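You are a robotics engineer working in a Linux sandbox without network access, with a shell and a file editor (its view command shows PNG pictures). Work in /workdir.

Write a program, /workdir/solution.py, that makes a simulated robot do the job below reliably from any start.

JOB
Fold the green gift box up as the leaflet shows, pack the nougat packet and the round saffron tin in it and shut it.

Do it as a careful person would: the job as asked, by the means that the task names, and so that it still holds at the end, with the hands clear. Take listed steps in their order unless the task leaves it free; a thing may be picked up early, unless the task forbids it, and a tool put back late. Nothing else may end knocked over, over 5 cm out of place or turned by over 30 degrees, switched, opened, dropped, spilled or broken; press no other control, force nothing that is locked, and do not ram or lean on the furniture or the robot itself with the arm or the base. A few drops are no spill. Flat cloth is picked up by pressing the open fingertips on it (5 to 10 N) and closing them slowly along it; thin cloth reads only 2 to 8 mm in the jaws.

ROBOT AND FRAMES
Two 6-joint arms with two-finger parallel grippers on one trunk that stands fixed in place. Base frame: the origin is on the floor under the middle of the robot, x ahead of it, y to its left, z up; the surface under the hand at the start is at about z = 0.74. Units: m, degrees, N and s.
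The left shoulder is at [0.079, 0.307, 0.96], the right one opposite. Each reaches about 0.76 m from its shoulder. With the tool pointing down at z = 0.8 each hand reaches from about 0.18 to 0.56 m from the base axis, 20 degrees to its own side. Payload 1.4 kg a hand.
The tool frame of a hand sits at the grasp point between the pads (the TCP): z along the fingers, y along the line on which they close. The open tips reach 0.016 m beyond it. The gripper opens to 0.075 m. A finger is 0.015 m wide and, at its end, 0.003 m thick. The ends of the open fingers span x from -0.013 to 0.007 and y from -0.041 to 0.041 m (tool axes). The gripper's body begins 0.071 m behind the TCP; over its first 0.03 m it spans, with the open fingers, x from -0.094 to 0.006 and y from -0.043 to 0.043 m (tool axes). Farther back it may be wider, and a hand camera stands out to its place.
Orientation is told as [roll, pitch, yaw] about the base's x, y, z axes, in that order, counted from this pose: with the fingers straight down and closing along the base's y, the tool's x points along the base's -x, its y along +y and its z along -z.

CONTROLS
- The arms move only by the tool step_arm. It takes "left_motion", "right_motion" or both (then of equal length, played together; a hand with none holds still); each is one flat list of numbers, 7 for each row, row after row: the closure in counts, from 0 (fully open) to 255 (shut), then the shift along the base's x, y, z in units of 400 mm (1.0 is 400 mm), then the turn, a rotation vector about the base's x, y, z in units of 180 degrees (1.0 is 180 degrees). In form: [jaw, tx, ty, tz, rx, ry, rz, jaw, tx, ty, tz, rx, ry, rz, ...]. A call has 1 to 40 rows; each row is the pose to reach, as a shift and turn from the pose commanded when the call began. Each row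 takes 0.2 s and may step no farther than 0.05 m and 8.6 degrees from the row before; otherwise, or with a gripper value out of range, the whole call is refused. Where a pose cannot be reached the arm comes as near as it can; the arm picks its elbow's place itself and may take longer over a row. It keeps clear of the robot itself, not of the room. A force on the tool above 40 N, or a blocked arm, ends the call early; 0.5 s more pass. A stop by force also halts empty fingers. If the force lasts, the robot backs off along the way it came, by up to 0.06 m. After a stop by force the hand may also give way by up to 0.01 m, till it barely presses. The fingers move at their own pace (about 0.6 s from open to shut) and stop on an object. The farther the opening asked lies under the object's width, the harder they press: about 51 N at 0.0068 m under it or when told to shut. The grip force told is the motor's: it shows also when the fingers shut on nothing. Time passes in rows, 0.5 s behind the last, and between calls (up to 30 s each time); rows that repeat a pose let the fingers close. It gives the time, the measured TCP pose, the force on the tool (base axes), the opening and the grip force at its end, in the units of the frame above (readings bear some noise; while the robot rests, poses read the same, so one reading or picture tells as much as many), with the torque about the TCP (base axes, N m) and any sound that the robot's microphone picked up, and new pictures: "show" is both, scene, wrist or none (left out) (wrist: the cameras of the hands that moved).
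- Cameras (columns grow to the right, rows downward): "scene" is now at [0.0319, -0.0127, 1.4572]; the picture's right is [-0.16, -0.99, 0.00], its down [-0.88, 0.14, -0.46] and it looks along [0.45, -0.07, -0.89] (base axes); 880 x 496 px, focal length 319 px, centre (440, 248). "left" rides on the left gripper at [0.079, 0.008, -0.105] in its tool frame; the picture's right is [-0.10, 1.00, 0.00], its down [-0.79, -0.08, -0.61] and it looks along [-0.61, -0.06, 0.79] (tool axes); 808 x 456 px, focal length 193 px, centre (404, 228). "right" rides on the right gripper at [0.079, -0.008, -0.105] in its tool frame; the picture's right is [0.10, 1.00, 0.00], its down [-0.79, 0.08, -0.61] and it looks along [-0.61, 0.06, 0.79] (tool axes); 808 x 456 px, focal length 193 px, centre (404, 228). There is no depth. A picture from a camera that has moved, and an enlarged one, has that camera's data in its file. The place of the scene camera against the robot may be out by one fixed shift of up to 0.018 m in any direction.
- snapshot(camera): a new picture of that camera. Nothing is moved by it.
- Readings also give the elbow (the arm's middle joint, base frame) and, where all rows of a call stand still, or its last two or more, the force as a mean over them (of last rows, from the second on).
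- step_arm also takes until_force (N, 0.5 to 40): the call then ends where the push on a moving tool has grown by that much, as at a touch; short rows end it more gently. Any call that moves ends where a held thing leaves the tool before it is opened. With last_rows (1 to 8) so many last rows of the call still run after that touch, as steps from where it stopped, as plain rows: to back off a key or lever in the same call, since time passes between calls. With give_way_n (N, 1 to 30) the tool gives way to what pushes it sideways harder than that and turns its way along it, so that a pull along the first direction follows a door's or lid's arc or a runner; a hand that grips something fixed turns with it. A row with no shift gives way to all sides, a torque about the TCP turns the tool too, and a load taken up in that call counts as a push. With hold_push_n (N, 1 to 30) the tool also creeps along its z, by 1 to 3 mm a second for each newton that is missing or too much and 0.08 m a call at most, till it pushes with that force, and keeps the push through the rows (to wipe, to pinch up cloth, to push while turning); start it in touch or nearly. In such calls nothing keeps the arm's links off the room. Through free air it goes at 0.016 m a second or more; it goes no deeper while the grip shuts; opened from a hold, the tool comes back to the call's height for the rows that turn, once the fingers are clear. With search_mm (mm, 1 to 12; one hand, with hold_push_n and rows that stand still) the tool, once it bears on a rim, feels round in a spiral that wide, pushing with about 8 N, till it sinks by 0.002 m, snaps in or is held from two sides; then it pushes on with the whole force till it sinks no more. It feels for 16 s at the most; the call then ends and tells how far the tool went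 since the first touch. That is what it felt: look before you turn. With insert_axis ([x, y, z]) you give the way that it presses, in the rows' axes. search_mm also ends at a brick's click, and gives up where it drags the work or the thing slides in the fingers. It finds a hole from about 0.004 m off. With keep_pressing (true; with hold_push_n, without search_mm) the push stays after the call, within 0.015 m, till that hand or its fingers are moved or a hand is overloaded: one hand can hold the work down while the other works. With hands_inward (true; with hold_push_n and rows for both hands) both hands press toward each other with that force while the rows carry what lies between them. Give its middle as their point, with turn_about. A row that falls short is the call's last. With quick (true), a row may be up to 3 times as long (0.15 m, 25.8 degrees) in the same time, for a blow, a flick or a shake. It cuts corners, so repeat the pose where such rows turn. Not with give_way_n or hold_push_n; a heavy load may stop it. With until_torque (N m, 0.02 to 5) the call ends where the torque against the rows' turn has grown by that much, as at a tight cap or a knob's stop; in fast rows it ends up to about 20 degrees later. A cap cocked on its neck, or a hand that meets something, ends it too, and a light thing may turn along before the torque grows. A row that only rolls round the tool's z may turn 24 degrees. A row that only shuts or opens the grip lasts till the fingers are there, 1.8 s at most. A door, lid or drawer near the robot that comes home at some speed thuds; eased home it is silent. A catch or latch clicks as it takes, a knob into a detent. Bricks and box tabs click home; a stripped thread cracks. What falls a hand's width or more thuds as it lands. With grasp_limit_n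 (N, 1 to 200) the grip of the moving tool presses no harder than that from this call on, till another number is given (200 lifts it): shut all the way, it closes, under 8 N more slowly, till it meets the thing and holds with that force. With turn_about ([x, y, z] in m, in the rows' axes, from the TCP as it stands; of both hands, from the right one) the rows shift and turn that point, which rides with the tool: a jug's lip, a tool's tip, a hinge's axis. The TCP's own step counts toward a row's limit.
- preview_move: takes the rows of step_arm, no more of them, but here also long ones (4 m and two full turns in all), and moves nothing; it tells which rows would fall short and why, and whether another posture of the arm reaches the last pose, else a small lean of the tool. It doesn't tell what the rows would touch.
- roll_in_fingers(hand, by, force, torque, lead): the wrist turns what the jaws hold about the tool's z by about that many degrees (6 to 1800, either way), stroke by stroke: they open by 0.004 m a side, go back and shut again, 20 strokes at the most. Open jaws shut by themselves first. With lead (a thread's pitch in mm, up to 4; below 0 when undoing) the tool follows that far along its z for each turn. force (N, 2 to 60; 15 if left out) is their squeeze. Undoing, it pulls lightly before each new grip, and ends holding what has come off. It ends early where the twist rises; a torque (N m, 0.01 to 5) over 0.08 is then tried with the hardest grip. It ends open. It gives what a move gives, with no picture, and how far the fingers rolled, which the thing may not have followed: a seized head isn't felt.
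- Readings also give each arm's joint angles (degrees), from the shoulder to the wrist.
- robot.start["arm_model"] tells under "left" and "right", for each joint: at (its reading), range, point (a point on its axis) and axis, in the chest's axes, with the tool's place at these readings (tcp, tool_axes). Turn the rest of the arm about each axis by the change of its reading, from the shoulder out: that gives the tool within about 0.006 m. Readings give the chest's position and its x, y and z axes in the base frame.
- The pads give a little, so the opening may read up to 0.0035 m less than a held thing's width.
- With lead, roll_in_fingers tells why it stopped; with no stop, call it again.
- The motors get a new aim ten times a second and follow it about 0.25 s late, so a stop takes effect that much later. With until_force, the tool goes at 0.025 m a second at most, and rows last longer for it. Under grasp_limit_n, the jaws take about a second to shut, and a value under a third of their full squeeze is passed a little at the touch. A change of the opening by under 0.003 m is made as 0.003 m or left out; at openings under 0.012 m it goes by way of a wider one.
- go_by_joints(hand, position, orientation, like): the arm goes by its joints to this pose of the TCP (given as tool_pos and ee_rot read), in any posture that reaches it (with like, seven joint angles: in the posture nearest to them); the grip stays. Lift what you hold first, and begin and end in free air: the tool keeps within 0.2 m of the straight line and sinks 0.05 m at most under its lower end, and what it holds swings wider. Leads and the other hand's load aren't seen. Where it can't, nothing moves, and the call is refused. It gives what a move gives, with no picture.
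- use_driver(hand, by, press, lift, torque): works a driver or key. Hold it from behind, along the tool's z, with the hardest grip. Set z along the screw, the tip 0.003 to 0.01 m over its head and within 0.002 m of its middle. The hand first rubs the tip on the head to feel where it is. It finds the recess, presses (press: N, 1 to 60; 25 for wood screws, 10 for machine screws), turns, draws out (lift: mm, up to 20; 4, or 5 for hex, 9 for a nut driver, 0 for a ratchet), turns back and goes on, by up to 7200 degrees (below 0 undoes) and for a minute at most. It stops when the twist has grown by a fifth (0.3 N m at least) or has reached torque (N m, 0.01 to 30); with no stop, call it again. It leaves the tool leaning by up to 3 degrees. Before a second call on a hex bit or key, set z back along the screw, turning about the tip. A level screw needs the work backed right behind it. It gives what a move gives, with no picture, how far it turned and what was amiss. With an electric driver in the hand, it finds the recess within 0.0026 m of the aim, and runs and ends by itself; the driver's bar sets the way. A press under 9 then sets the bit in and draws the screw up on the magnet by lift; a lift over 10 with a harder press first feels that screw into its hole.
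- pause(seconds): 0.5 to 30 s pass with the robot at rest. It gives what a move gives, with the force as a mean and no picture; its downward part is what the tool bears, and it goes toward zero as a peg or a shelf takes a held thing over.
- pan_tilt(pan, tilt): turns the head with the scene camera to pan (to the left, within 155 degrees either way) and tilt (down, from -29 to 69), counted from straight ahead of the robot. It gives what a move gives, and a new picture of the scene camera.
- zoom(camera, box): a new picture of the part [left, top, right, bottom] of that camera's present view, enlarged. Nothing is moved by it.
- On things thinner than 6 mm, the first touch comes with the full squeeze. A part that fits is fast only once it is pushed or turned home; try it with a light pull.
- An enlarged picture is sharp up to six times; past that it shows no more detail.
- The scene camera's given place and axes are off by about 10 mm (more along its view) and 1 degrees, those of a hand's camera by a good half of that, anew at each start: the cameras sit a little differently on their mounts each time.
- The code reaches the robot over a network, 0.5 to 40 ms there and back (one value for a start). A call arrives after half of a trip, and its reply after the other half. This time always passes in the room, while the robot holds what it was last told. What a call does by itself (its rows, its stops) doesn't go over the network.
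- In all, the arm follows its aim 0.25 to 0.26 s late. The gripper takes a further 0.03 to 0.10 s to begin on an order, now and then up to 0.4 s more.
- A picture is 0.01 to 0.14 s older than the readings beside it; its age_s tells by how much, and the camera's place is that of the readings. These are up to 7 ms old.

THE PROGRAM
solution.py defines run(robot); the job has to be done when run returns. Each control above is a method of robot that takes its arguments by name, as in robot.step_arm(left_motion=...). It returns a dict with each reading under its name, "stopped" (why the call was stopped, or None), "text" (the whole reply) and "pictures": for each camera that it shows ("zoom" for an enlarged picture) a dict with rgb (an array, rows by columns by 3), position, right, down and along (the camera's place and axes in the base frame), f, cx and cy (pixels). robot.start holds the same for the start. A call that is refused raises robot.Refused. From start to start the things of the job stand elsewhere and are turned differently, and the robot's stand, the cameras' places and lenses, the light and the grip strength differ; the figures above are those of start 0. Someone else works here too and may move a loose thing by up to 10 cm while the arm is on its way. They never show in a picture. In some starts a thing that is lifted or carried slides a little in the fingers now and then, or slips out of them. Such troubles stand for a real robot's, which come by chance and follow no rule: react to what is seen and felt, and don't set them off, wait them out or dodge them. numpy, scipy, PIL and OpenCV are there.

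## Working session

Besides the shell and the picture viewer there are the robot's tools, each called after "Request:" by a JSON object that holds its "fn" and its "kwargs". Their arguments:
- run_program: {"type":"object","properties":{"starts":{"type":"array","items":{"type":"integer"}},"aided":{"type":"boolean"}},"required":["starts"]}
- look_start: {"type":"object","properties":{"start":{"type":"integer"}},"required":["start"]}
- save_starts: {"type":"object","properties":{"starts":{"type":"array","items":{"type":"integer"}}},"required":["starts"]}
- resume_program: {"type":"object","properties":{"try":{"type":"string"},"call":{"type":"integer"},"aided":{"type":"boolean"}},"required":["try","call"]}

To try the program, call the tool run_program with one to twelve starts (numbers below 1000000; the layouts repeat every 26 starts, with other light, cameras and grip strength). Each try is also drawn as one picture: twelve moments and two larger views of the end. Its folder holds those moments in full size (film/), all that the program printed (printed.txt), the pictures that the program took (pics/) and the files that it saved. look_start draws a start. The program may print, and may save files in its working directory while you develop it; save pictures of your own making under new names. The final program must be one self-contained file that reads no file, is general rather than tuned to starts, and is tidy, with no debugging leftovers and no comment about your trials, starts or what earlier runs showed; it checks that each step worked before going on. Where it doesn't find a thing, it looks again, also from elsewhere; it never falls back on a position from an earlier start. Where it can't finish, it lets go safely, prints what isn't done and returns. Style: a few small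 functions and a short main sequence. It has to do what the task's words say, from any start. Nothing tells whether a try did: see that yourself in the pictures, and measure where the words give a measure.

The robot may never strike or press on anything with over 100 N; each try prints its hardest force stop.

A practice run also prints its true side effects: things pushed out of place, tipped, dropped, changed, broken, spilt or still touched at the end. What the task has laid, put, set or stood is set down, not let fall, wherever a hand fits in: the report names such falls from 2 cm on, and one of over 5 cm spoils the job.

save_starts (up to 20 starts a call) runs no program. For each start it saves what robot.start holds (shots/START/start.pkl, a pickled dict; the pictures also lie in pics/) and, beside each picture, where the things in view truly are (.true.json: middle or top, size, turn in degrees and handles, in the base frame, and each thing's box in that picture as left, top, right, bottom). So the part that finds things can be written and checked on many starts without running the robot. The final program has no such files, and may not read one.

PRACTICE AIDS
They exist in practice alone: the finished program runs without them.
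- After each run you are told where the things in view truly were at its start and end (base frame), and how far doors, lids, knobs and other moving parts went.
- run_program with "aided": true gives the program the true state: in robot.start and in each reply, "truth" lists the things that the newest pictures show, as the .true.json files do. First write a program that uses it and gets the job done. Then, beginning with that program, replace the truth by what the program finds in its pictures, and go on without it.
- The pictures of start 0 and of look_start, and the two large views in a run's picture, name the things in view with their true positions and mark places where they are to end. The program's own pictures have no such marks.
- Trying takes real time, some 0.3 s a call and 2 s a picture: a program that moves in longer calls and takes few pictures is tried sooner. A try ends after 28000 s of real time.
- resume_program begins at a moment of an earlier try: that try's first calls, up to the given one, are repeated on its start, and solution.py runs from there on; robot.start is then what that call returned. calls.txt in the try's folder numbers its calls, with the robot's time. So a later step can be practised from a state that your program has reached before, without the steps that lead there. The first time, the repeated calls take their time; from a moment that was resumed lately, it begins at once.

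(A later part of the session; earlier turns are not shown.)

```bash
cd /workdir; cat dev/s2.py dev/x1.py; cat dev/dry.py dev/col.py
```

```text
def keyed(x, table):
    table = np.array(table, float)
    return [np.interp(x, table[:, 0], column) for column in table.T[1:]]

EAR_AIM = {'front': [(-60, 36, 0, 12, 90), (-30, 36, 10, 20, 90), (0, 36, 30, 20, 90), (35, 30, 40, 22, 70), (70, 25, 45, 20, 60), (100, 23, 45, 15, 65),
                     (115, 23, 40, 10, 65), (130, 23, 35, 0, 65), (142, 23, 25, 0, 65), (155, 23, 25, -10, 85)],
           'back': [(0, 18, 50, 8, 0), (35, 20, 50, 15, 0), (70, 22, 42, 28, 25), (100, 22, 40, 30, 35), (120, 22, 40, 28, 55), (155, 22, 38, 28, 60)]}
HOLD = Pose([0, 60, 3], aim(35, 3, 90), 60)

def ear_push(wall, ear, force, stands=92):
    angles = {wall: stands + np.interp(ear, [0, 40, 90, 150], [0, 4, 0, -8]), wall + ' ear': ear}
    height, *slant = keyed(ear, EAR_AIM[wall])
    spot = behind(wall + ' ear', angles, END[wall] * (56.5 + height), 129, aim(*slant))
    return spot.but(force=placed(wall + ' ear', angles)[0] @ [0, 0, force])

def ear_path(wall):
    if wall == 'back':
        first = [Pose([108, 112, 15], aim(50, 3, 0)), Pose([85, 122, 16], aim(50, 5, 0))]
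        return first + [ear_push(wall, e, 0.4 + e / 100) for e in range(0, 151, 15)]
    return [ear_push(wall, e, max(0, 0.4 + e / 100)) for e in range(-60, 151, 15)]

def fold_ear(A, s, wall):
    path = ear_path(wall)
    A.move({s: Pose([0, 220, 100], aim(45, 10, 20))}, swing=True, hold=0)
    A.move({s: [path[0].back(65), path[0]]}, swing=True); T(A, s)
    for part in (path[1:-10], path[-10:-5], path[-5:-2], path[-2:]):
        A.move({s: part}, step=8); T(A, s)
    A.move({s: [ear_push(wall, e, max(0, e - 90) / 60) for e in (135, 120, 100, 80, 65)]}, step=10, hold=0)
    A.move({s: A.at(s).back(70)}, hold=0); T(A, s, sync=True); card(s, **{wall + '_ear': 80})

def ears_r(A, s=RIGHT):
    slide_to(A, 385, A.origin[1], Pose([0, 20, 3], aim(20, 3, 90), 50))
    press(A, -s, HOLD, 16); T(A, sync=True)
    fold_ear(A, s, 'back'); fold_ear(A, s, 'front')

def flap_tip(outer, curl, y=197):
    return on('inner', {'outer': outer, 'top': curl, 'inner': curl}, -6, y, -1)

def flap_up(A, s=RIGHT):
    pitch = 15 if s == RIGHT else 25
    get_under(A, s, 0, 218.5, pitch, pitch, 7, 20)
    A.move({s: [Pose(flap_tip(a, a / 4, 203), aim(min(60, 85 - 1.3 * a), pitch), 40, 1, rx(a) @ [0, 0, a / 50]) for a in (15, 25, 35, 45, 55)]}, step=8); T(A, s)
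    A.move({s: [Pose(flap_tip(a, a / 6, 203), aim(min(60, 85 - 1.3 * a), pitch), 40, 1) for a in (45, 35, 25, 18)]}, step=10, hold=0)
    A.move({s: A.at(s).back(50)}, hold=0); T(A, s, sync=True)

def roll_pose(outer, curl, lean, fy, fz):
    inner = flap_tip(outer, curl)
    gap = (96.5 - inner[1]) / cos(lean) if outer == 90 else np.interp(outer, [40, 80], [0, 44])
    return Pose(inner, aim(lean, 30), gap, -1, [0, fy, fz])

ROLL = [(20, 2, 62, 0, 0), (35, 6, 60, -.3, .5), (50, 11, 60, -.8, .5), (65, 16, 60, -1.3, .3), (80, 22, 55, -2, 0), (90, 30, 45, -2.5, -1),
        (90, 38, 36, -2.5, -2), (90, 45, 28, -2.5, -2.5), (90, 53, 20, -2, -3), (90, 62, 12, -1.5, -3.5), (90, 72, 5, -1, -3), (90, 82, 0, 0, -2)]

def roll(A, s=RIGHT):
    path = [roll_pose(*k) for k in ROLL]
    A.move({s: [path[0].back(50), path[0]]}); T(A, s)
    for part in (path[1:4], path[4:6], path[6:8], path[8:10], path[10:]):
        A.move({s: part}, step=7); T(A, s)
    A.move({s: Pose([-6, 90, 24], aim(0, 30), 8, 0, [0, 0, -1], grip=True)}, hold=5, grasp_limit_n=30); T(A, s)
    A.move({s: A.at(s).but(force=[0, 0, -10])}, hold=3); T(A, s)
    let_go(A, s, 35, 70); T(A, s); T(A, sync=True)

def run(robot):
    stages(robot, [ears_r, flap_up, roll], ('052_start0', 'crease'))
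HOLD2 = Pose([0, 35, 3], aim(30, 3, 90), 60)
def ear_top(wall, angle, **more):
    pitch = {'front': 8, 'back': 32}[wall] + END[wall] * (angle - 85)
    return Pose(on(wall + ' ear', {wall: angle, wall + ' ear': 88}, END[wall] * 84, 122), aim(0, pitch), 3, grip=True).but(**more)

def square(A, s, wall):
    take = ear_top(wall, 76, grip=False, gap=34, by=[0, 3, 0])
    A.move({s: [take.back(55), take]}, swing=True)
    pinch(A, s, 10); T(A, s)
    A.move({s: [ear_top(wall, 85), ear_top(wall, 92), ear_top(wall, 97, force=[-END[wall] * 2, 0, -2])]}, step=4, hold=3); T(A, s)
    A.move({s: ear_top(wall, 90)}, hold=0)
    let_go(A, s, 30, 55); T(A, s)

def squares(A, s=RIGHT):
    card(front=80, back=78, lid=-18, front_ear=80, back_ear=80); card(RIGHT, outer=29)
    press(A, -s, HOLD2, 16); T(A, sync=True)
    square(A, s, 'back'); square(A, s, 'front')

def roll2(A, s=RIGHT):
    path = [roll_pose(*k) for k in ROLL]
    A.move({s: path[0].back(50).but(by=[0, 20, 50])}, swing=True, hold=0); A.move({s: [path[0].back(50), path[0]]}); T(A, s)
    for part in (path[1:4], path[4:6], path[6:8], path[8:10], path[10:]):
        A.move({s: part}, step=7); T(A, s)
    A.move({s: Pose([-6, 90, 24], aim(0, 30), 8, 0, [0, 0, -1], grip=True)}, hold=5, grasp_limit_n=15); T(A, s)

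def click(A, s=RIGHT):
    A.move({s: A.at(s).but(by=[0, 0, -8], force=[0, 0, -12])}, step=4, hold=3); T(A, s)
    let_go(A, s, 35, 70); T(A, s); T(A, sync=True)


def capture(A, s=LEFT):
    card(front=80, back=85, lid=-18, front_ear=80, back_ear=80)
    lift(A, s, 70); T(A, sync=True)
    take = Pose([0, 95, 20], aim(0, 22), 30)
    A.move({s: [take.back(70), take]}, swing=True); T(A, s)
    A.move({s: take.but(by=[0, -3, 0], gap=3, grip=True)}, hold=6, grasp_limit_n=4); T(A, s)
    A.move({s: A.at(s).but(p=[2, 90.5, 3], force=[0, 0, -3])}, step=4, hold=2); T(A, s)
    A.move({s: A.at(s).but(force=[0, 0, -9])}, step=4, hold=3); T(A, s)
    A.move({s: A.at(s).but(force=[0, 0, -9])}, hold=5, grasp_limit_n=200); T(A, s)
    A.move({s: A.at(s).but(force=[0, 0, -14], axes=aim(-2, 22))}, hold=1); T(A, -s); T(A, sync=True)


def stand(A, s=RIGHT):
    card(front=80, back=85, lid=-18, front_ear=80, back_ear=80); card(RIGHT, outer=29)
    path = [roll_pose(*k) for k in ROLL[:5] + [(88, 22, 55, -3, 0)]]
    A.move({s: Pose([-25, 170, 100], aim(20, 25), 30)}, hold=0)
    A.move({s: path[0].back(50).but(by=[0, 20, 50])}, swing=True, hold=0); A.move({s: [path[0].back(50), path[0]]}); T(A, s)
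    A.move({s: path[1:]}, step=7, hold=3); T(A, s)
    A.move({s: [p.but(force=(0, 0, 0)) for p in path[4:1:-1]] + [path[2].but(by=[0, 25, 0], force=(0, 0, 0))]}, hold=0); T(A, s); card(s, outer=46)

def roll3(A, s=RIGHT):
    path = [roll_pose(*k) for k in ROLL[2:]]
    A.move({s: [path[0].but(by=[0, 25, 0]), path[0]]}); T(A, s)
    for part in (path[1:2], path[2:4], path[4:6], path[6:8], path[8:]):
        A.move({s: part}, step=7); T(A, s)
    A.move({s: Pose([-6, 90, 24], aim(0, 30), 8, 0, [0, 0, -1], grip=True)}, hold=5, grasp_limit_n=15); T(A, s)


def capture(A, s=LEFT):
    card(front=80, back=85, lid=-18, front_ear=80, back_ear=80)
    for x in (-18, 0):
        lift(A, s, 70); T(A, sync=True)
        take = Pose([x, 95, 20], aim(0, 22), 30)
        A.move({s: [take.back(70), take]}, swing=True)
        A.move({s: take.but(by=[0, -3, 0], gap=3, grip=True)}, hold=6, grasp_limit_n=4); T(A, s)
        A.move({s: A.at(s).but(p=[x * 0.7, 90.5, 3], force=[0, 0, -3])}, step=4, hold=2); T(A, s)
        if x: A.move({s: A.at(s).but(force=(0, 0, 0), grip=False, gap=25)}, hold=3)
    A.move({s: A.at(s).but(force=[0, 0, -9])}, step=4, hold=3)
    A.move({s: A.at(s).but(force=[0, 0, -9])}, hold=5, grasp_limit_n=200)
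    A.move({s: A.at(s).but(force=[0, 0, -14], axes=aim(-2, 22))}, hold=1); T(A, sync=True)


def roll4(A, s=RIGHT):
    path = [roll_pose(*k) for k in ROLL[2:]]
    A.move({s: [path[0].but(by=[0, 25, 0]), path[0]]}, grasp_limit_n=12)
    A.move({s: path[1:8]}, step=7); T(A, s)
    for gap, z, f in ((30, 30, -5), (22, 22, -7), (15, 15, -8), (9, 9, -8)):
        A.move({s: Pose([-8, 95.5, z], aim(3, 25), gap, 1, [0, 0, f])}, step=4, hold=2); T(A, s)

def click(A, s=RIGHT):
    A.move({s: A.at(s).but(grip=True, force=[0, 0, -10])}, step=4, hold=5); T(A, s)
    let_go(A, s, 35, 70); T(A, s); T(A, sync=True)


def click(A, s=RIGHT):
    A.move({s: A.at(s)}, hold=5, grasp_limit_n=5); T(A, s); print(A.reply['right_grasp_force'])
    for f in (-5, -9, -13, -17):
        A.move({s: A.at(s).but(force=[0, 0, f])}, step=4, hold=3); T(A, s); print(A.reply['right_grasp_force'], A.reply['right_ft_force'])
    A.move({s: A.at(s).but(force=[0, 0, 0])}, step=4, hold=3); T(A, s)
    let_go(A, s, 35, 70); T(A, s); T(A, sync=True)


def wipe(A, s=RIGHT):
    A.move({s: A.at(s).but(grip=False, gap=13, force=(0, 0, 0), by=[0, 0, 8])}, hold=5, grasp_limit_n=200); T(A, s); print(A.reply['right_grasp_force'])
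    A.move({s: A.at(s).but(gap=9)}, hold=5); T(A, s); print(A.reply['right_grasp_force'])
    for f in (-5, -8, -11):
        A.move({s: A.at(s).but(force=[0, 0, f], by=[0, 0, -3])}, step=4, hold=3); T(A, s); print(A.reply['right_grasp_force'], A.reply['right_ft_force'])
    A.move({s: A.at(s).but(force=[0, 0, -3])}, step=4, hold=3); T(A, s)
    let_go(A, s, 35, 70); T(A, s)

def click(A, s=RIGHT):
    let_go(A, -s, 30, 90); T(A, s)
    p = Pose([34, -87, 64], aim(48, -5, 90))
    A.move({-s: [p.but(by=[-10, 70, 50]), p.but(by=[0, 10, 18]), p]}); T(A, s)
    for f in (5, 12, 20):
        A.move({-s: p.but(force=[0, 0, -f])}, hold=3); T(A, s)
    A.move({-s: [p, p.but(by=[-10, 70, 50])]})
    let_go(A, s, 35, 70); T(A, s); T(A, sync=True)



DEC = 1
def wipe(A, s=RIGHT):
    A.move({-s: A.at(-s).but(grip=False, gap=16)}, hold=4); T(A, s)
    for gap in (13, 9.5), (14, 8.5):
        A.move({s: A.at(s).but(grip=False, gap=gap[0], force=(0, 0, 0))}, hold=4, grasp_limit_n=200)
        A.move({s: A.at(s).but(p=[-6, 90, 34], force=(0, 0, 2))}, hold=2); T(A, s)
        A.move({s: A.at(s).but(gap=gap[1], force=(0, 0, 0))}, hold=5); T(A, s); print(A.reply['right_grasp_force'])
        for f in (-6, -12):
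            A.move({s: A.at(s).but(force=[0, 0, f], by=[0, 0, -5])}, step=4, hold=3); T(A, s); print(A.reply['right_grasp_force'], A.reply['right_ft_force'])
    let_go(A, s, 35, 70); T(A, s)


def Z(A, s, p, half=40):
    c = A.robot.snapshot(camera=NAME[s])['pictures']; c = c.get(NAME[s])
    if c is None: return
    q = ((A.origin + rz(A.yaw) @ p) / 1000 - c['position']) @ np.array([c['right'], c['down'], c['along']]).T
    u = np.array([c['cx'], c['cy']]) + c['f'] * q[:2] / q[2]
    A.robot.zoom(camera=NAME[s], box=[int(u[0] - 67), int(u[1] - 38), int(u[0] + 67), int(u[1] + 38)])
def peek(A, s=RIGHT):
    let_go(A, -s, 30, 70)
    A.move({-s: Pose([0, 40, 70], aim(25, 0, 90), 70)}, swing=True); T(A, s)
    Z(A, -s, np.array([30, -86, 5])); Z(A, -s, np.array([-30, -86, 5]))
    Z(A, s, np.array([-55, -89, 60]))

def run(robot):
    stages(robot, [peek], ('070_start0', 'roll3'))
import sys; sys.path.insert(0,'/workdir')
import pickle, solution as S, numpy as np, io,contextlib,os
class Fake:
    def __init__(s,b): s.start=pickle.load(open('/workdir/shots/0/start.pkl','rb')); s.BOX=b
    def __getattr__(s,n): return lambda **k: dict(s.start, pictures={'zoom':0}, text='clock', stopped=None, truth=[], left_grip_width=0.002, right_grip_width=0.002)
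os.chdir('/tmp'); S.DRY=True
mv=S.Rig.move
def move(A,paths,**k):
    ps={s:(p if isinstance(p,list) else [p]) for s,p in paths.items()}
    r=min(A.room({s:[p[min(i,len(p)-1)]] for s,p in ps.items()}) for i in range(max(map(len,ps.values()))))
    if r<8: print('   room %.0f line %d'%(r,sys._getframe(1).f_lineno),sys._getframe(1).f_code.co_name,[(S.NAME[s],p[-1].p.round()) for s,p in ps.items()],file=sys.stderr)
    mv(A,paths,**k)
S.Rig.move=move
sys.path.insert(0,'/workdir/dev'); import col
pl=S.Rig.plan
def plan(A,paths,step,swing):
    out=pl(A,paths,step,swing)
    if swing and CHK:
        for s,rows in out.items():
            hits={}
            for q,p in rows:
                if p is not paths[s][0]: break
                for h in col.chk(A.pose_of(s,q,p),S.CARD[s],S.CARD[-s],lim=8).split(':')[:-1]:
                    hits[h.lstrip('-0123456789 ')]=(A.pose_of(s,q,p).p.round().astype(int).tolist(),A.pose_of(s,q,p).axes[:,2].round(2).tolist())
            if hits: f=sys._getframe(3); print('   swing',S.NAME[s],hits,'from',A.at(s) and A.at(s).p.round(),'line',f.f_lineno,f.f_code.co_name,f.f_back.f_code.co_name,f.f_back.f_lineno,file=sys.stderr)
    return out
CHK=os.environ.get('CHK','1')=='1'; S.Rig.plan=plan
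for b in ([[345,50,740.]] if len(sys.argv)<2 else [[390,y,740.] for y in map(float,sys.argv[1:])]):
    print(b,file=sys.stderr); [c.clear() for c in S.CARD.values()]
    try:
        with contextlib.redirect_stdout(io.StringIO()): S.run(Fake(b))
        print('ok',file=sys.stderr)
    except S.Failed as e:
        import traceback; print('FAIL',e,[(f.name,f.lineno) for f in traceback.extract_tb(e.__traceback__)][3:-3],file=sys.stderr)
"""offline clearance of a hand (left-hand notation) to the card"""
import sys; sys.path.insert(0,'/workdir')
import numpy as np, cv2, pickle
import solution as S
from solution import *
def box(x,y,z,d=7):
    g=np.stack(np.meshgrid(*[np.linspace(a,b,int((b-a)/d)+2) for a,b in (x,y,z)]),-1).reshape(-1,3)
    return g[(np.isin(g[:,0],x))|np.isin(g[:,1],y)|np.isin(g[:,2],z)]
th=np.radians(np.arange(0,360,15))
BODY=np.vstack([box((-94,6),(-47,47),(-101,-71)), np.vstack([np.c_[-44+33*np.cos(th),33*np.sin(th),np.full(len(th),z)] for z in range(-190,-100,8)])])
c=box((-22,22),(-22,22),(-22,5)); CAM=np.vstack([c@ry(-37.6).T+[79,0,-105], box((0,70),(-12,12),(-140,-125))])
def parts(p):
    tcp=p.p-p.axes@p.offset(); F=FINGER[::1]
    out={}
    for n,s in (('f+',1),('f-',-1)):
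        f=F[F[:,1]*s>0]; fi=f.copy(); fi[:,1]=s*np.interp(-f[:,2],[0,25,68],[0,0,4])
        out[n]=np.vstack([f,fi])+[1.5,s*p.gap/2,16]
    out['body']=BODY; out['cam']=CAM
    return {k:tcp+v@p.axes.T for k,v in out.items()}
def poly_d(pts,poly):
    a=np.array(poly,float); b=np.roll(a,-1,0); d=b-a; L=(d*d).sum(1)+1e-9
    t=np.clip(((pts[:,None]-a)*d).sum(2)/L,0,1); dist=np.linalg.norm(pts[:,None]-a-t[...,None]*d,axis=2).min(1)
    y=pts[:,1,None]; cross=((a[:,1]>y)!=(b[:,1]>y))&(pts[:,0,None]<a[:,0]+(y-a[:,1])*d[:,0]/np.where(d[:,1]==0,1,d[:,1]))
    return np.where(cross.sum(1)%2,0,dist)
def chk(p,ang,far=None,lim=6,skip=(),world=None):
    P=parts(p); res={}
    for k,v in P.items():
        z=(v if world is None else v@world[0].T+world[1])[:,2].min()
        if z<lim: res['table/'+k]=z
        for sgn,an in ((1,ang),(-1,far or ang)):
            for n in PANELS:
                if n in skip and k[0]=='f': continue
                r,s=placed(n,an); q=(v*[1,sgn,1]-s)@r; q=q[np.abs(q[:,2]-1.5)<lim+2]
                if len(q):
                    d=np.hypot(poly_d(q[:,:2],PANELS[n][3]),q[:,2]-1.5).min()-1.5
                    key=('~' if sgn<0 and n not in('floor','front','back','lid','tuck') else '')+n+'/'+k
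                    if d<lim: res[key]=min(d,res.get(key,99))
    return ' '.join('%s:%.0f'%kv for kv in res.items())
class F_: start=pickle.load(open('/workdir/shots/0/start.pkl','rb'))
RIG=Rig(F_)
def room(side,poses,x=400,ys=(50,150,250),other=None):
    o=[]
    for y in ys:
        RIG.origin=np.array([x,y,740.])
        RIG.arms[-side].wanted=np.radians([-60,0,100,70,90,0]) if other is None else RIG.solve(-side,other,EASY_POSTURE)
        o.append(int(RIG.room({side:poses})))
    return o
def clear(p,ang,far=None,skip=(),cap=25,near=16):
    """least clearance of the hand, leaving out skipped panels for the fingers and the table near the tips"""
    P=parts(p); best=cap
    for k,v in P.items():
        if k[0]=='f': v=v[::3]
        w=v[np.linalg.norm(v-p.p,axis=1)>near] if k[0]=='f' else v
        best=min(best,w[:,2].min())
        for sgn,an in ((1,ang),(-1,far or ang)):
            for n in PANELS:
                if n in skip and k[0]=='f' and sgn>0: continue
                r,s=placed(n,an); q=(w*[1,sgn,1]-s)@r; q=q[np.abs(q[:,2]-1.5)<best+1.5]
                if len(q): best=min(best,np.hypot(poly_d(q[:,:2],PANELS[n][3]),q[:,2]-1.5).min()-1.5)
    return best
```

```bash
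cd /workdir; for r in 070 071 072 073 074; do echo "--- $r"; cut -c1-210 runs/${r}_start0/printed.txt | grep -v '^  !' | tail -22; done
```

```text
--- 070
T255  BW=84 FW=78 L=-21 LBE=79 LFE=76 RBE=82 RFE=78 RLW=-3 ROW=46 RWT=8 box [3. 2. 1.] 2.0 tilt 0 | l[-0. -1.  1.] w60 r[-3. -0. -3.] w11
T258  BW=84 FW=79 LBE=79 LFE=89 RBE=82 RFE=78 RLW=-3 ROW=46 RWT=7 box [-4.  1.  1.] -1.0 tilt 0 | l[ 2.  1. -1.] w2 r[-3.  0. -3.] w11
T260  BW=87 FW=91 LBE=76 LFE=86 RBE=83 RFE=87 RLW=-3 ROW=45 RWT=7 box [-1. -1.  1.] -3.0 tilt 0 | l[4. 2. 4.] w3 r[-3.  1. -3.] w11
T263  BW=87 FW=86 LBE=74 LFE=76 RBE=83 RFE=82 RLW=-3 ROW=46 RWT=7 box [ 0. -3.  1.] -3.0 tilt 0 | l[4. 2. 2.] w25 r[-3.  1. -3.] w11
T266  BW=87 FW=84 LBE=88 LFE=87 RBE=83 RFE=81 RLW=-3 ROW=46 RWT=7 box [3. 0. 2.] 2.0 tilt 0 | l[ 1. -1. -1.] w2 r[-4.  1. -3.] w11
T268  BW=91 FW=92 LBE=88 LFE=88 RBE=88 RFE=88 RLW=-3 ROW=46 RWT=7 box [ 3. -1.  2.] 2.0 tilt 0 | l[2. 0. 2.] w3 r[-4.  1. -3.] w11
T272  BW=92 FW=92 LBE=88 LFE=88 RBE=88 RFE=88 RLW=-3 ROW=46 RWT=7 box [ 3. -1.  1.] 2.0 tilt 0 | l[ 0.  1. -1.] w2 r[-4.  1. -2.] w11
== capture ends at call 272
T274  BW=92 FW=92 LBE=88 LFE=88 RBE=88 RFE=88 RLW=-3 ROW=59 RWT=8 box [0. 0. 1.] 0.0 tilt 0 | l[ 1.  1. -0.] w2 r[ 1. -2.  4.] w11
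T276  BW=92 FW=92 LBE=88 LFE=88 RBE=89 RFE=89 RIW=2 RLW=-3 ROW=76 RWT=9 box [0. 0. 1.] 0.0 tilt 0 | l[ 0.  1. -1.] w2 r[ 0. -2.  5.] w27
T278  BW=92 FW=92 LBE=88 LFE=88 RBE=90 RFE=90 RIW=13 RLW=-3 ROW=90 RWT=40 box [0. 0. 1.] 0.0 tilt 0 | l[ 1.  1. -1.] w2 r[ 1. -3.  8.] w55
T280  BW=92 FW=92 LBE=88 LFE=88 RBE=90 RFE=90 RIW=21 RLW=-3 ROW=90 RWT=61 box [0. 0. 1.] 0.0 tilt 0 | l[ 1.  1. -1.] w2 r[ 2. -4.  5.] w53
T282  BW=92 FW=92 LBE=89 LFE=89 RBE=94 RFE=94 RIW=52 RLW=-3 ROW=90 RWT=56 box [0. 0. 1.] 0.0 tilt 0 | l[ 1.  0. -0.] w2 r[ 2. -6. 11.] w45
T286  BW=92 FW=91 LBE=89 LFE=89 RBE=90 RFE=90 RIW=98 RLW=-3 ROW=90 RWT=60 box [0. 0. 1.] 0.0 tilt 0 | l[1. 0. 0.] w2 r[ 5. -5.  5.] w23
T288  BW=92 FW=91 LBE=89 LFE=89 RBE=90 RFE=90 RIW=118 RLW=-3 ROW=90 RWT=61 box [0. 0. 1.] 0.0 tilt 0 | l[ 1.  0. -0.] w2 r[ 7. -0.  5.] w8
== roll3 ends at call 288
T290  BW=92 FW=91 LBE=89 LFE=89 RBE=90 RFE=90 RIW=118 RLW=-3 ROW=90 RWT=61 box [0. 0. 1.] 0.0 tilt 0 | l[ 1.  0. -0.] w2 r[ 4. -1.  8.] w8
FAILED a move ended early: stopped in row 2 (right hand): the force on the tool passed its limit at 59 N (the readings are from after the stop); the commanded pose is now the measured one [('click', 603), ('let
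--- 071
T275  FW=92 LBE=89 LFE=89 RBE=94 RFE=94 RIW=51 RLW=-3 ROW=91 RWT=56 box [0. 0. 1.] 0.0 tilt 0 | l[ 1.  1. -0.] w2 r[ 2. -5. 11.] w45
T277  BW=92 FW=92 LBE=89 LFE=89 RBE=93 RFE=92 RIW=92 ROW=90 RWT=60 box [0. 0. 1.] 0.0 tilt 0 | l[1. 0. 0.] w2 r[ 3. -0. -5.] w29
T279  BW=92 FW=91 LBE=89 LFE=89 RBE=90 RFE=90 RIW=113 ROW=90 RWT=60 box [0. 0. 1.] 0.0 tilt 0 | l[1. 0. 0.] w2 r[ -8.   7. -18.] w21
T281  BW=92 FW=91 LBE=89 LFE=89 RBE=90 RFE=90 RIW=114 ROW=90 RWT=60 box [0. 0. 1.] 0.0 tilt 0 | l[1. 0. 0.] w2 r[ -9.   1. -13.] w15
T283  BW=92 FW=91 LBE=89 LFE=89 RBE=90 RFE=90 RIW=115 ROW=90 RWT=60 box [0. 0. 1.] 0.0 tilt 0 | l[ 1.  0. -0.] w2 r[-9. -2. -7.] w14
== roll4 ends at call 283
T285  BW=92 FW=91 LBE=89 LFE=89 RBE=90 RFE=90 RIW=115 ROW=90 RWT=60 box [0. 0. 1.] 0.0 tilt 0 | l[ 1.  0. -0.] w2 r[-9. -2. -7.] w13
T288  BW=92 FW=92 LBE=89 LFE=89 RBE=89 RFE=89 RIW=68 ROW=74 RWT=34 box [-1.  0.  1.] 0.0 tilt 0 | l[ 1.  0. -0.] w2 r[ 1.  3. -0.] w35
T289  BW=92 FW=92 LBE=89 LFE=89 RBE=89 RFE=89 RIW=68 ROW=73 RWT=34 box [-1.  0.  1.] 0.0 tilt 0 | l[ 1.  0. -0.] w2 r[ 1.  3. -0.] w35
== click ends at call 289
--- 072
T290  BW=92 FW=91 LBE=89 LFE=89 RBE=90 RFE=90 RIW=118 RLW=-3 ROW=90 RWT=61 box [0. 0. 1.] 0.0 tilt 0 | l[ 1.  0. -0.] w2 r[ 7. -0.  5.] w8
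28.7
T292  BW=92 FW=91 LBE=89 LFE=89 RBE=90 RFE=90 RIW=118 RLW=-3 ROW=90 RWT=61 box [0. 0. 1.] 0.0 tilt 0 | l[ 1. -0. -0.] w2 r[6. 0. 4.] w8
28.6 [2.6, 2.7, 3.3]
T294  BW=92 FW=91 LBE=89 LFE=89 RBE=90 RFE=90 RIW=119 RLW=-3 ROW=90 RWT=61 box [0. 0. 1.] 0.0 tilt 0 | l[ 1. -0. -0.] w2 r[ 6. -0.  3.] w8
28.0 [2.9, 3.1, 8.4]
T296  BW=92 FW=91 LBE=89 LFE=89 RBE=90 RFE=90 RIW=119 RLW=-3 ROW=90 RWT=61 box [0. 0. 1.] 0.0 tilt 0 | l[ 1. -0. -0.] w2 r[4. 1. 2.] w8
28.8 [0.1, 1.5, 9.6]
T298  BW=92 FW=91 LBE=89 LFE=89 RBE=90 RFE=90 RIW=119 RLW=-3 ROW=90 RWT=61 box [0. 0. 1.] 0.0 tilt 0 | l[ 1. -0. -0.] w2 r[3. 0. 1.] w8
28.2 [0.6, 1.0, 13.0]
T300  BW=92 FW=91 LBE=89 LFE=89 RBE=90 RFE=90 RIW=119 RLW=-3 ROW=90 RWT=61 box [0. 0. 1.] 0.0 tilt 0 | l[ 1. -0. -0.] w2 r[7. 0. 5.] w8
T303  BW=92 FW=92 LBE=89 LFE=89 RBE=88 RFE=88 RIW=71 ROW=52 RWT=34 box [0. 0. 1.] 0.0 tilt 0 | l[ 1.  0. -0.] w2 r[ 1. -0. -0.] w34
T304  BW=92 FW=92 LBE=89 LFE=89 RBE=88 RFE=88 RIW=71 ROW=52 RWT=34 box [0. 0. 1.] 0.0 tilt 0 | l[ 1.  0. -0.] w2 r[ 1. -0. -0.] w34
== click ends at call 304
--- 073
T290  BW=92 FW=91 L=-21 LBE=89 LFE=89 RFE=90 RIW=118 RLW=-3 ROW=90 RWT=54 box [0. 0. 1.] 0.0 tilt 0 | l[ 1. -0. -0.] w2 r[ 5. -2.  1.] w13
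1.9
T292  BW=92 FW=91 L=-21 LBE=89 LFE=89 RFE=90 RIW=122 RLW=-3 ROW=90 RWT=56 box [0. 0. 2.] 0.0 tilt 0 | l[ 1. -0. -0.] w2 r[ 4. -0.  1.] w10
5.8
T294  BW=92 FW=91 L=-21 LBE=89 LFE=89 RFE=90 RIW=121 RLW=-3 ROW=90 RWT=58 box [0. 0. 1.] 0.0 tilt 0 | l[ 1. -0. -0.] w2 r[3. 0. 0.] w9
5.0 [-3.2, -2.5, 8.5]
T297  BW=92 FW=91 L=-21 LBE=89 LFE=89 RFE=90 RIW=119 RLW=-3 ROW=90 RWT=60 box [0. 0. 1.] 0.0 tilt 0 | l[ 1. -0. -0.] w2 r[ 1. -1. -7.] w9
4.2 [0.6, 1.0, 7.6]
T299  BW=92 FW=91 L=-21 LBE=89 LFE=89 RFE=90 RIW=119 RLW=-3 ROW=90 RWT=60 box [0. 0. 1.] 0.0 tilt 0 | l[ 1. -0. -0.] w2 r[ -1.   0. -14.] w9
5.4 [1.3, 2.1, 8.0]
T301  BW=92 FW=91 L=-21 LBE=89 LFE=89 RFE=90 RIW=119 RLW=-3 ROW=90 RWT=60 box [0. 0. 1.] 0.0 tilt 0 | l[ 1. -0. -0.] w2 r[  0.   0. -13.] w9
T304  BW=92 FW=92 LBE=89 LFE=89 RFE=88 RIW=72 RLW=-3 ROW=52 RWT=34 box [0. 0. 1.] 0.0 tilt 0 | l[ 2. -0. -0.] w2 r[-0.  1. -3.] w35
== wipe ends at call 304
--- 074
T290  BW=91.5 FW=91.4 L=-21.0 LBE=79.5 LFE=77.4 RFE=89.9 RIW=118.4 RLW=-3.1 ROW=90.4 RWT=61.2 box [0. 0. 2.] 0.0 tilt 0 | l[ 0.  4. -1.] w16 r[ 7. -0.  5.] w8
T293  BW=91.3 FW=89.3 L=-21.0 LBE=79.6 LFE=79.3 LOW=2.7 RFE=89.6 RIW=117.0 RLW=-3.1 ROW=90.1 RWT=57.3 box [0. 0. 6.] 0.0 tilt 3 | l[ 1.  3. -1.] w16 r[ 7. -3.  5.] w12
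T295  BW=91.2 FW=89.3 L=-21.0 LBE=79.7 LFE=79.4 LOW=2.7 RFE=90.0 RIW=120.2 RLW=-3.1 ROW=90.4 RWT=58.0 box [-1.  0.  6.] 0.0 tilt 3 | l[ 1.  3. -1.] w16 r[ 6. -2.  5.] w10
5.8
T298  BW=91.2 FW=89.3 L=-21.0 LBE=79.5 LFE=77.3 RFE=90.0 RIW=119.2 RLW=-3.1 ROW=90.4 RWT=60.4 box [-1.  0.  1.] 0.0 tilt 0 | l[ 1.  3. -1.] w16 r[ 2. -1. -8.] w9
3.5 [2.2, 2.5, 4.7]
T300  BW=91.2 FW=89.3 L=-21.0 LBE=79.5 LFE=77.3 RFE=90.0 RIW=119.1 RLW=-3.1 ROW=90.4 RWT=60.5 box [-1.  0.  1.] 0.0 tilt 0 | l[ 1.  3. -1.] w16 r[ -5.   0. -19.] w10
4.1 [1.7, 1.8, 6.2]
T303  BW=91.1 FW=88.4 L=-21.0 LBE=79.9 LFE=79.6 LOW=2.9 RFE=89.7 RIW=119.1 RLW=-3.1 ROW=90.1 RWT=53.6 box [-1.  0.  6.] 0.0 tilt 3 | l[ 1.  3. -1.] w16 r[ 2. -4.  4.] w14
T305  BW=91.1 FW=88.4 L=-21.2 LBE=79.6 LFE=79.4 LOW=2.8 RFE=90.0 RIW=121.2 RLW=-3.1 ROW=90.4 RWT=57.0 box [-1.  0.  6.] 0.0 tilt 3 | l[ 1.  3. -1.] w16 r[ 0. -1.  3.] w10
9.4
T308  BW=91.1 FW=88.4 L=-21.2 LBE=79.5 LFE=77.2 RFE=89.9 RIW=120.0 RLW=-3.1 ROW=90.4 RWT=59.5 box [-1. -1.  1.] 0.0 tilt 0 | l[ 1.  3. -1.] w16 r[-1.  1. -4.] w8
50.6 [-0.6, 0.0, 8.2]
T310  BW=91.1 FW=88.4 L=-21.2 LBE=79.5 LFE=77.2 RFE=89.9 RIW=120.0 RLW=-3.1 ROW=90.4 RWT=59.5 box [-1. -1.  1.] 0.0 tilt 0 | l[ 1.  2. -2.] w16 r[-2.  1. -1.] w8
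50.7 [-1.5, 0.4, 16.1]
T313  BW=91.1 FW=86.6 LBE=79.5 LFE=77.1 RFE=84.1 RIW=72.8 RLW=-3.1 ROW=52.1 RWT=34.2 box [-2. -1.  1.] 0.0 tilt 0 | l[ 1.  2. -2.] w16 r[ 1.  2. -3.] w36
== wipe ends at call 313
```

View /workdir/start0/pics/000_scene.png

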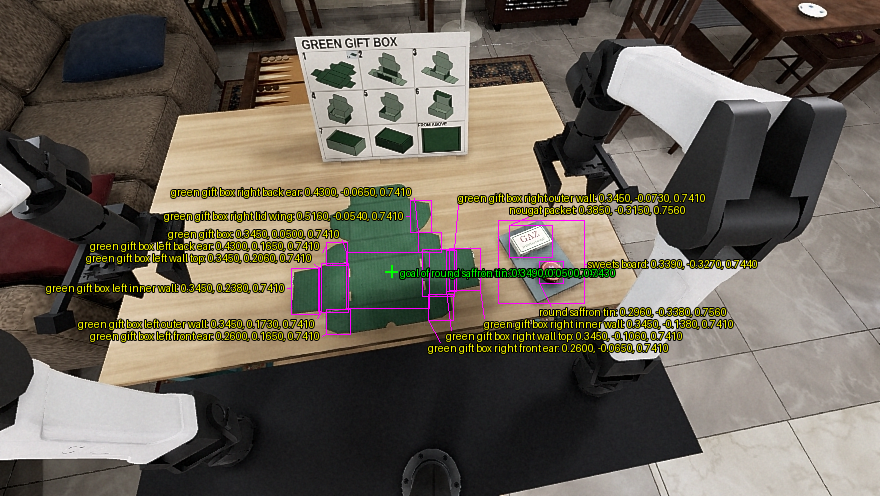

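```bash
cd /workdir; ls shots/0 shots/0/pics; python3 -c "
import json,glob
for f in sorted(glob.glob('shots/0/pics/*.true.json')):
    d=json.load(open(f)); print(f)
    for t in (d if isinstance(d,list) else d.get('things',d)):
        if 'gift' in t['name']: print(json.dumps(t)[:420])
" | head -60; ls runs/075_start0 runs/075_start0/pics
```

```text
shots/0:
pics
start.pkl

shots/0/pics:
000_left.json
000_left.png
000_left.true.json
000_right.json
000_right.png
000_right.true.json
000_scene.json
000_scene.png
000_scene.true.json
shots/0/pics/000_left.true.json
{"name": "green gift box", "centre": [0.345, 0.05, 0.741], "size": [0.186, 0.113, 0.003], "yaw": -90.0, "tilt": 0, "foot_top_z": [0.74, 0.743], "box": [143, 146, 281, 212]}
{"name": "green gift box inside", "top": [0.349, 0.05, 0.743], "size": [0.142, 0.086], "yaw": -90.0}
{"name": "green gift box left inner wall", "centre": [0.345, 0.238, 0.741], "handles": [[0.345, 0.259, 0.741]], "moves": "turns", "axis": [1.0, 0.0, 0.0], "pivot": [0.345, 0.209, 0.741], "now": 0.0, "shut_open": [90.0, 0.0], "box": [290, 145, 343, 204]}
{"name": "green gift box left wall top", "centre": [0.345, 0.206, 0.741], "moves": "turns", "axis": [1.0, 0.0, 0.0], "pivot": [0.345, 0.202, 0.741], "now": 0.0, "shut_open": [90.0, 0.0], "box": [285, 145, 314, 204]}
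{"name": "green gift box right inner wall", "centre": [0.345, -0.138, 0.741], "handles": [[0.345, -0.16, 0.741]], "moves": "turns", "axis": [-1.0, 0.0, 0.0], "pivot": [0.345, -0.109, 0.741], "now": 0.0, "shut_open": [90.0, 0.0], "box": [81, 159, 161, 213]}
{"name": "green gift box left outer wall", "centre": [0.345, 0.173, 0.741], "moves": "turns", "axis": [1.0, 0.0, 0.0], "pivot": [0.345, 0.143, 0.741], "now": -0.0, "shut_open": [90.0, 0.0], "box": [249, 143, 312, 208]}
{"name": "green gift box right wall top", "centre": [0.345, -0.106, 0.741], "moves": "turns", "axis": [-1.0, 0.0, 0.0], "pivot": [0.345, -0.102, 0.741], "now": 0.0, "shut_open": [90.0, 0.0], "box": [109, 159, 164, 212]}
{"name": "green gift box left front ear", "centre": [0.26, 0.165, 0.741], "handles": [[0.264, 0.184, 0.741]], "moves": "turns", "axis": [1.0, 0.0, 0.0], "pivot": [0.258, 0.14, 0.741], "now": -0.0, "shut_open": [90.0, 0.0], "box": [225, 105, 277, 145]}
{"name": "green gift box right outer wall", "centre": [0.345, -0.073, 0.741], "moves": "turns", "axis": [-1.0, 0.0, 0.0], "pivot": [0.345, -0.043, 0.741], "now": -0.0, "shut_open": [90.0, 0.0], "box": [110, 154, 193, 214]}
{"name": "green gift box left back ear", "centre": [0.43, 0.165, 0.741], "handles": [[0.426, 0.184, 0.741]], "moves": "turns", "axis": [1.0, 0.0, 0.0], "pivot": [0.432, 0.14, 0.741], "now": 0.0, "shut_open": [90.0, 0.0], "box": [281, 207, 314, 230]}
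{"name": "green gift box right back ear", "centre": [0.43, -0.065, 0.741], "handles": [[0.426, -0.085, 0.741]], "moves": "turns", "axis": [-1.0, 0.0, 0.0], "pivot": [0.432, -0.04, 0.741], "now": 0.0, "shut_open": [90.0, 0.0], "box": [174, 213, 214, 234]}
{"name": "green gift box right front ear", "centre": [0.26, -0.065, 0.741], "handles": [[0.264, -0.085, 0.741]], "moves": "turns", "axis": [-1.0, 0.0, 0.0], "pivot": [0.258, -0.04, 0.741], "now": -0.0, "shut_open": [90.0, 0.0], "box": [90, 115, 143, 155]}
{"name": "green gift box right lid wing", "centre": [0.516, -0.054, 0.741], "handles": [[0.528, -0.074, 0.741]], "moves": "turns", "axis": [-1.0, 0.0, 0.0], "pivot": [0.514, -0.032, 0.741], "now": 0.0, "shut_open": [90.0, 0.0], "box": [211, 235, 244, 265]}
shots/0/pics/000_right.true.json
{"name": "green gift box", "centre": [0.345, 0.05, 0.741], "size": [0.186, 0.113, 0.003], "yaw": -90.0, "tilt": 0, "foot_top_z": [0.74, 0.743], "box": [575, 103, 753, 193]}
{"name": "green gift box inside", "top": [0.349, 0.05, 0.743], "size": [0.142, 0.086], "yaw": -90.0}
{"name": "green gift box left inner wall", "centre": [0.345, 0.238, 0.741], "handles": [[0.345, 0.259, 0.741]], "moves": "turns", "axis": [1.0, 0.0, 0.0], "pivot": [0.345, 0.209, 0.741], "now": 0.0, "shut_open": [90.0, 0.0], "box": [713, 127, 808, 196]}
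{"name": "green gift box left wall top", "centre": [0.345, 0.206, 0.741], "moves": "turns", "axis": [1.0, 0.0, 0.0], "pivot": [0.345, 0.202, 0.741], "now": 0.0, "shut_open": [90.0, 0.0], "box": [711, 126, 793, 194]}
{"name": "green gift box right inner wall", "centre": [0.345, -0.138, 0.741], "handles": [[0.345, -0.16, 0.741]], "moves": "turns", "axis": [-1.0, 0.0, 0.0], "pivot": [0.345, -0.109, 0.741], "now": 0.0, "shut_open": [90.0, 0.0], "box": [506, 98, 580, 177]}
{"name": "green gift box left outer wall", "centre": [0.345, 0.173, 0.741], "moves": "turns", "axis": [1.0, 0.0, 0.0], "pivot": [0.345, 0.143, 0.741], "now": -0.0, "shut_open": [90.0, 0.0], "box": [677, 118, 792, 196]}
{"name": "green gift box right wall top", "centre": [0.345, -0.106, 0.741], "moves": "turns", "axis": [-1.0, 0.0, 0.0], "pivot": [0.345, -0.102, 0.741], "now": 0.0, "shut_open": [90.0, 0.0], "box": [539, 100, 585, 177]}
{"name": "green gift box left front ear", "centre": [0.26, 0.165, 0.741], "handles": [[0.264, 0.184, 0.741]], "moves": "turns", "axis": [1.0, 0.0, 0.0], "pivot": [0.258, 0.14, 0.741], "now": -0.0, "shut_open": [90.0, 0.0], "box": [755, 66, 808, 120]}
{"name": "green gift box right outer wall", "centre": [0.345, -0.073, 0.741], "moves": "turns", "axis": [-1.0, 0.0, 0.0], "pivot": [0.345, -0.043, 0.741], "now": -0.0, "shut_open": [90.0, 0.0], "box": [541, 97, 628, 183]}
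{"name": "green gift box left back ear", "centre": [0.43, 0.165, 0.741], "handles": [[0.426, 0.184, 0.741]], "moves": "turns", "axis": [1.0, 0.0, 0.0], "pivot": [0.432, 0.14, 0.741], "now": 0.0, "shut_open": [90.0, 0.0], "box": [648, 194, 699, 220]}
{"name": "green gift box right back ear", "centre": [0.43, -0.065, 0.741], "handles": [[0.426, -0.085, 0.741]], "moves": "turns", "axis": [-1.0, 0.0, 0.0], "pivot": [0.432, -0.04, 0.741], "now": 0.0, "shut_open": [90.0, 0.0], "box": [535, 181, 576, 211]}
{"name": "green gift box right front ear", "centre": [0.26, -0.065, 0.741], "handles": [[0.264, -0.085, 0.741]], "moves": "turns", "axis": [-1.0, 0.0, 0.0], "pivot": [0.258, -0.04, 0.741], "now": -0.0, "shut_open": [90.0, 0.0], "box": [596, 46, 668, 101]}
{"name": "green gift box right lid wing", "centre": [0.516, -0.054, 0.741], "handles": [[0.528, -0.074, 0.741]], "moves": "turns", "axis": [-1.0, 0.0, 0.0], "pivot": [0.514, -0.032, 0.741], "now": 0.0, "shut_open": [90.0, 0.0], "box": [516, 213, 560, 251]}
shots/0/pics/000_scene.true.json
{"name": "green gift box", "centre": [0.345, 0.05, 0.741], "size": [0.186, 0.113, 0.003], "yaw": -90.0, "tilt": 0, "foot_top_z": [0.74, 0.743], "box": [346, 252, 429, 308]}
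{"name": "green gift box inside", "top": [0.349, 0.05, 0.743], "size": [0.142, 0.086], "yaw": -90.0}
{"name": "green gift box left inner wall", "centre": [0.345, 0.238, 0.741], "handles": [[0.345, 0.259, 0.741]], "moves": "turns", "axis": [1.0, 0.0, 0.0], "pivot": [0.345, 0.209, 0.741], "now": 0.0, "shut_open": [90.0, 0.0], "box": [291, 268, 319, 314]}
{"name": "green gift box left wall top", "centre": [0.345, 0.206, 0.741], "moves": "turns", "axis": [1.0, 0.0, 0.0], "pivot": [0.345, 0.202, 0.741], "now": 0.0, "shut_open": [90.0, 0.0], "box": [318, 267, 321, 311]}
{"name": "green gift box right inner wall", "centre": [0.345, -0.138, 0.741], "handles": [[0.345, -0.16, 0.741]], "moves": "turns", "axis": [-1.0, 0.0, 0.0], "pivot": [0.345, -0.109, 0.741], "now": 0.0, "shut_open": [90.0, 0.0], "box": [449, 248, 480, 290]}
{"name": "green gift box left outer wall", "centre": [0.345, 0.173, 0.741], "moves": "turns", "axis": [1.0, 0.0, 0.0], "pivot": [0.345, 0.143, 0.741], "now": -0.0, "shut_open": [90.0, 0.0], "box": [321, 263, 348, 312]}
{"name": "green gift box right wall top", "centre": [0.345, -0.106, 0.741], "moves": "turns", "axis": [-1.0, 0.0, 0.0], "pivot": [0.345, -0.102, 0.741], "now": 0.0, "shut_open": [90.0, 0.0], "box": [446, 250, 456, 291]}
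{"name": "green gift box left front ear", "centre": [0.26, 0.165, 0.741], "handles": [[0.264, 0.184, 0.741]], "moves": "turns", "axis": [1.0, 0.0, 0.0], "pivot": [0.258, 0.14, 0.741], "now": -0.0, "shut_open": [90.0, 0.0], "box": [326, 309, 350, 334]}
{"name": "green gift box right outer wall", "centre": [0.345, -0.073, 0.741], "moves": "turns", "axis": [-1.0, 0.0, 0.0], "pivot": [0.345, -0.043, 0.741], "now": -0.0, "shut_open": [90.0, 0.0], "box": [422, 249, 454, 296]}
{"name": "green gift box left back ear", "centre": [0.43, 0.165, 0.741], "handles": [[0.426, 0.184, 0.741]], "moves": "turns", "axis": [1.0, 0.0, 0.0], "pivot": [0.432, 0.14, 0.741], "now": 0.0, "shut_open": [90.0, 0.0], "box": [326, 242, 347, 265]}
{"name": "green gift box right back ear", "centre": [0.43, -0.065, 0.741], "handles": [[0.426, -0.085, 0.741]], "moves": "turns", "axis": [-1.0, 0.0, 0.0], "pivot": [0.432, -0.04, 0.741], "now": 0.0, "shut_open": [90.0, 0.0], "box": [418, 232, 441, 252]}
{"name": "green gift box right front ear", "centre": [0.26, -0.065, 0.741], "handles": [[0.264, -0.085, 0.741]], "moves": "turns", "axis": [-1.0, 0.0, 0.0], "pivot": [0.258, -0.04, 0.741], "now": -0.0, "shut_open": [90.0, 0.0], "box": [428, 294, 453, 320]}
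{"name": "green gift box right lid wing", "centre": [0.516, -0.054, 0.741], "handles": [[0.528, -0.074, 0.741]], "moves": "turns", "axis": [-1.0, 0.0, 0.0], "pivot": [0.514, -0.032, 0.741], "now": 0.0, "shut_open": [90.0, 0.0], "box": [410, 200, 431, 232]}
runs/075_start0:
calls.txt
film
film.png
peek.pkl
pics
printed.txt
solution.py

runs/075_start0/pics:
346_right.json
346_right.png
350_right.json
350_right.png
351_left.json
351_left.png
352_zoom.json
352_zoom.png
353_left.json
353_left.png
354_zoom.json
354_zoom.png
355_right.json
355_right.png
356_zoom.json
356_zoom.png
```

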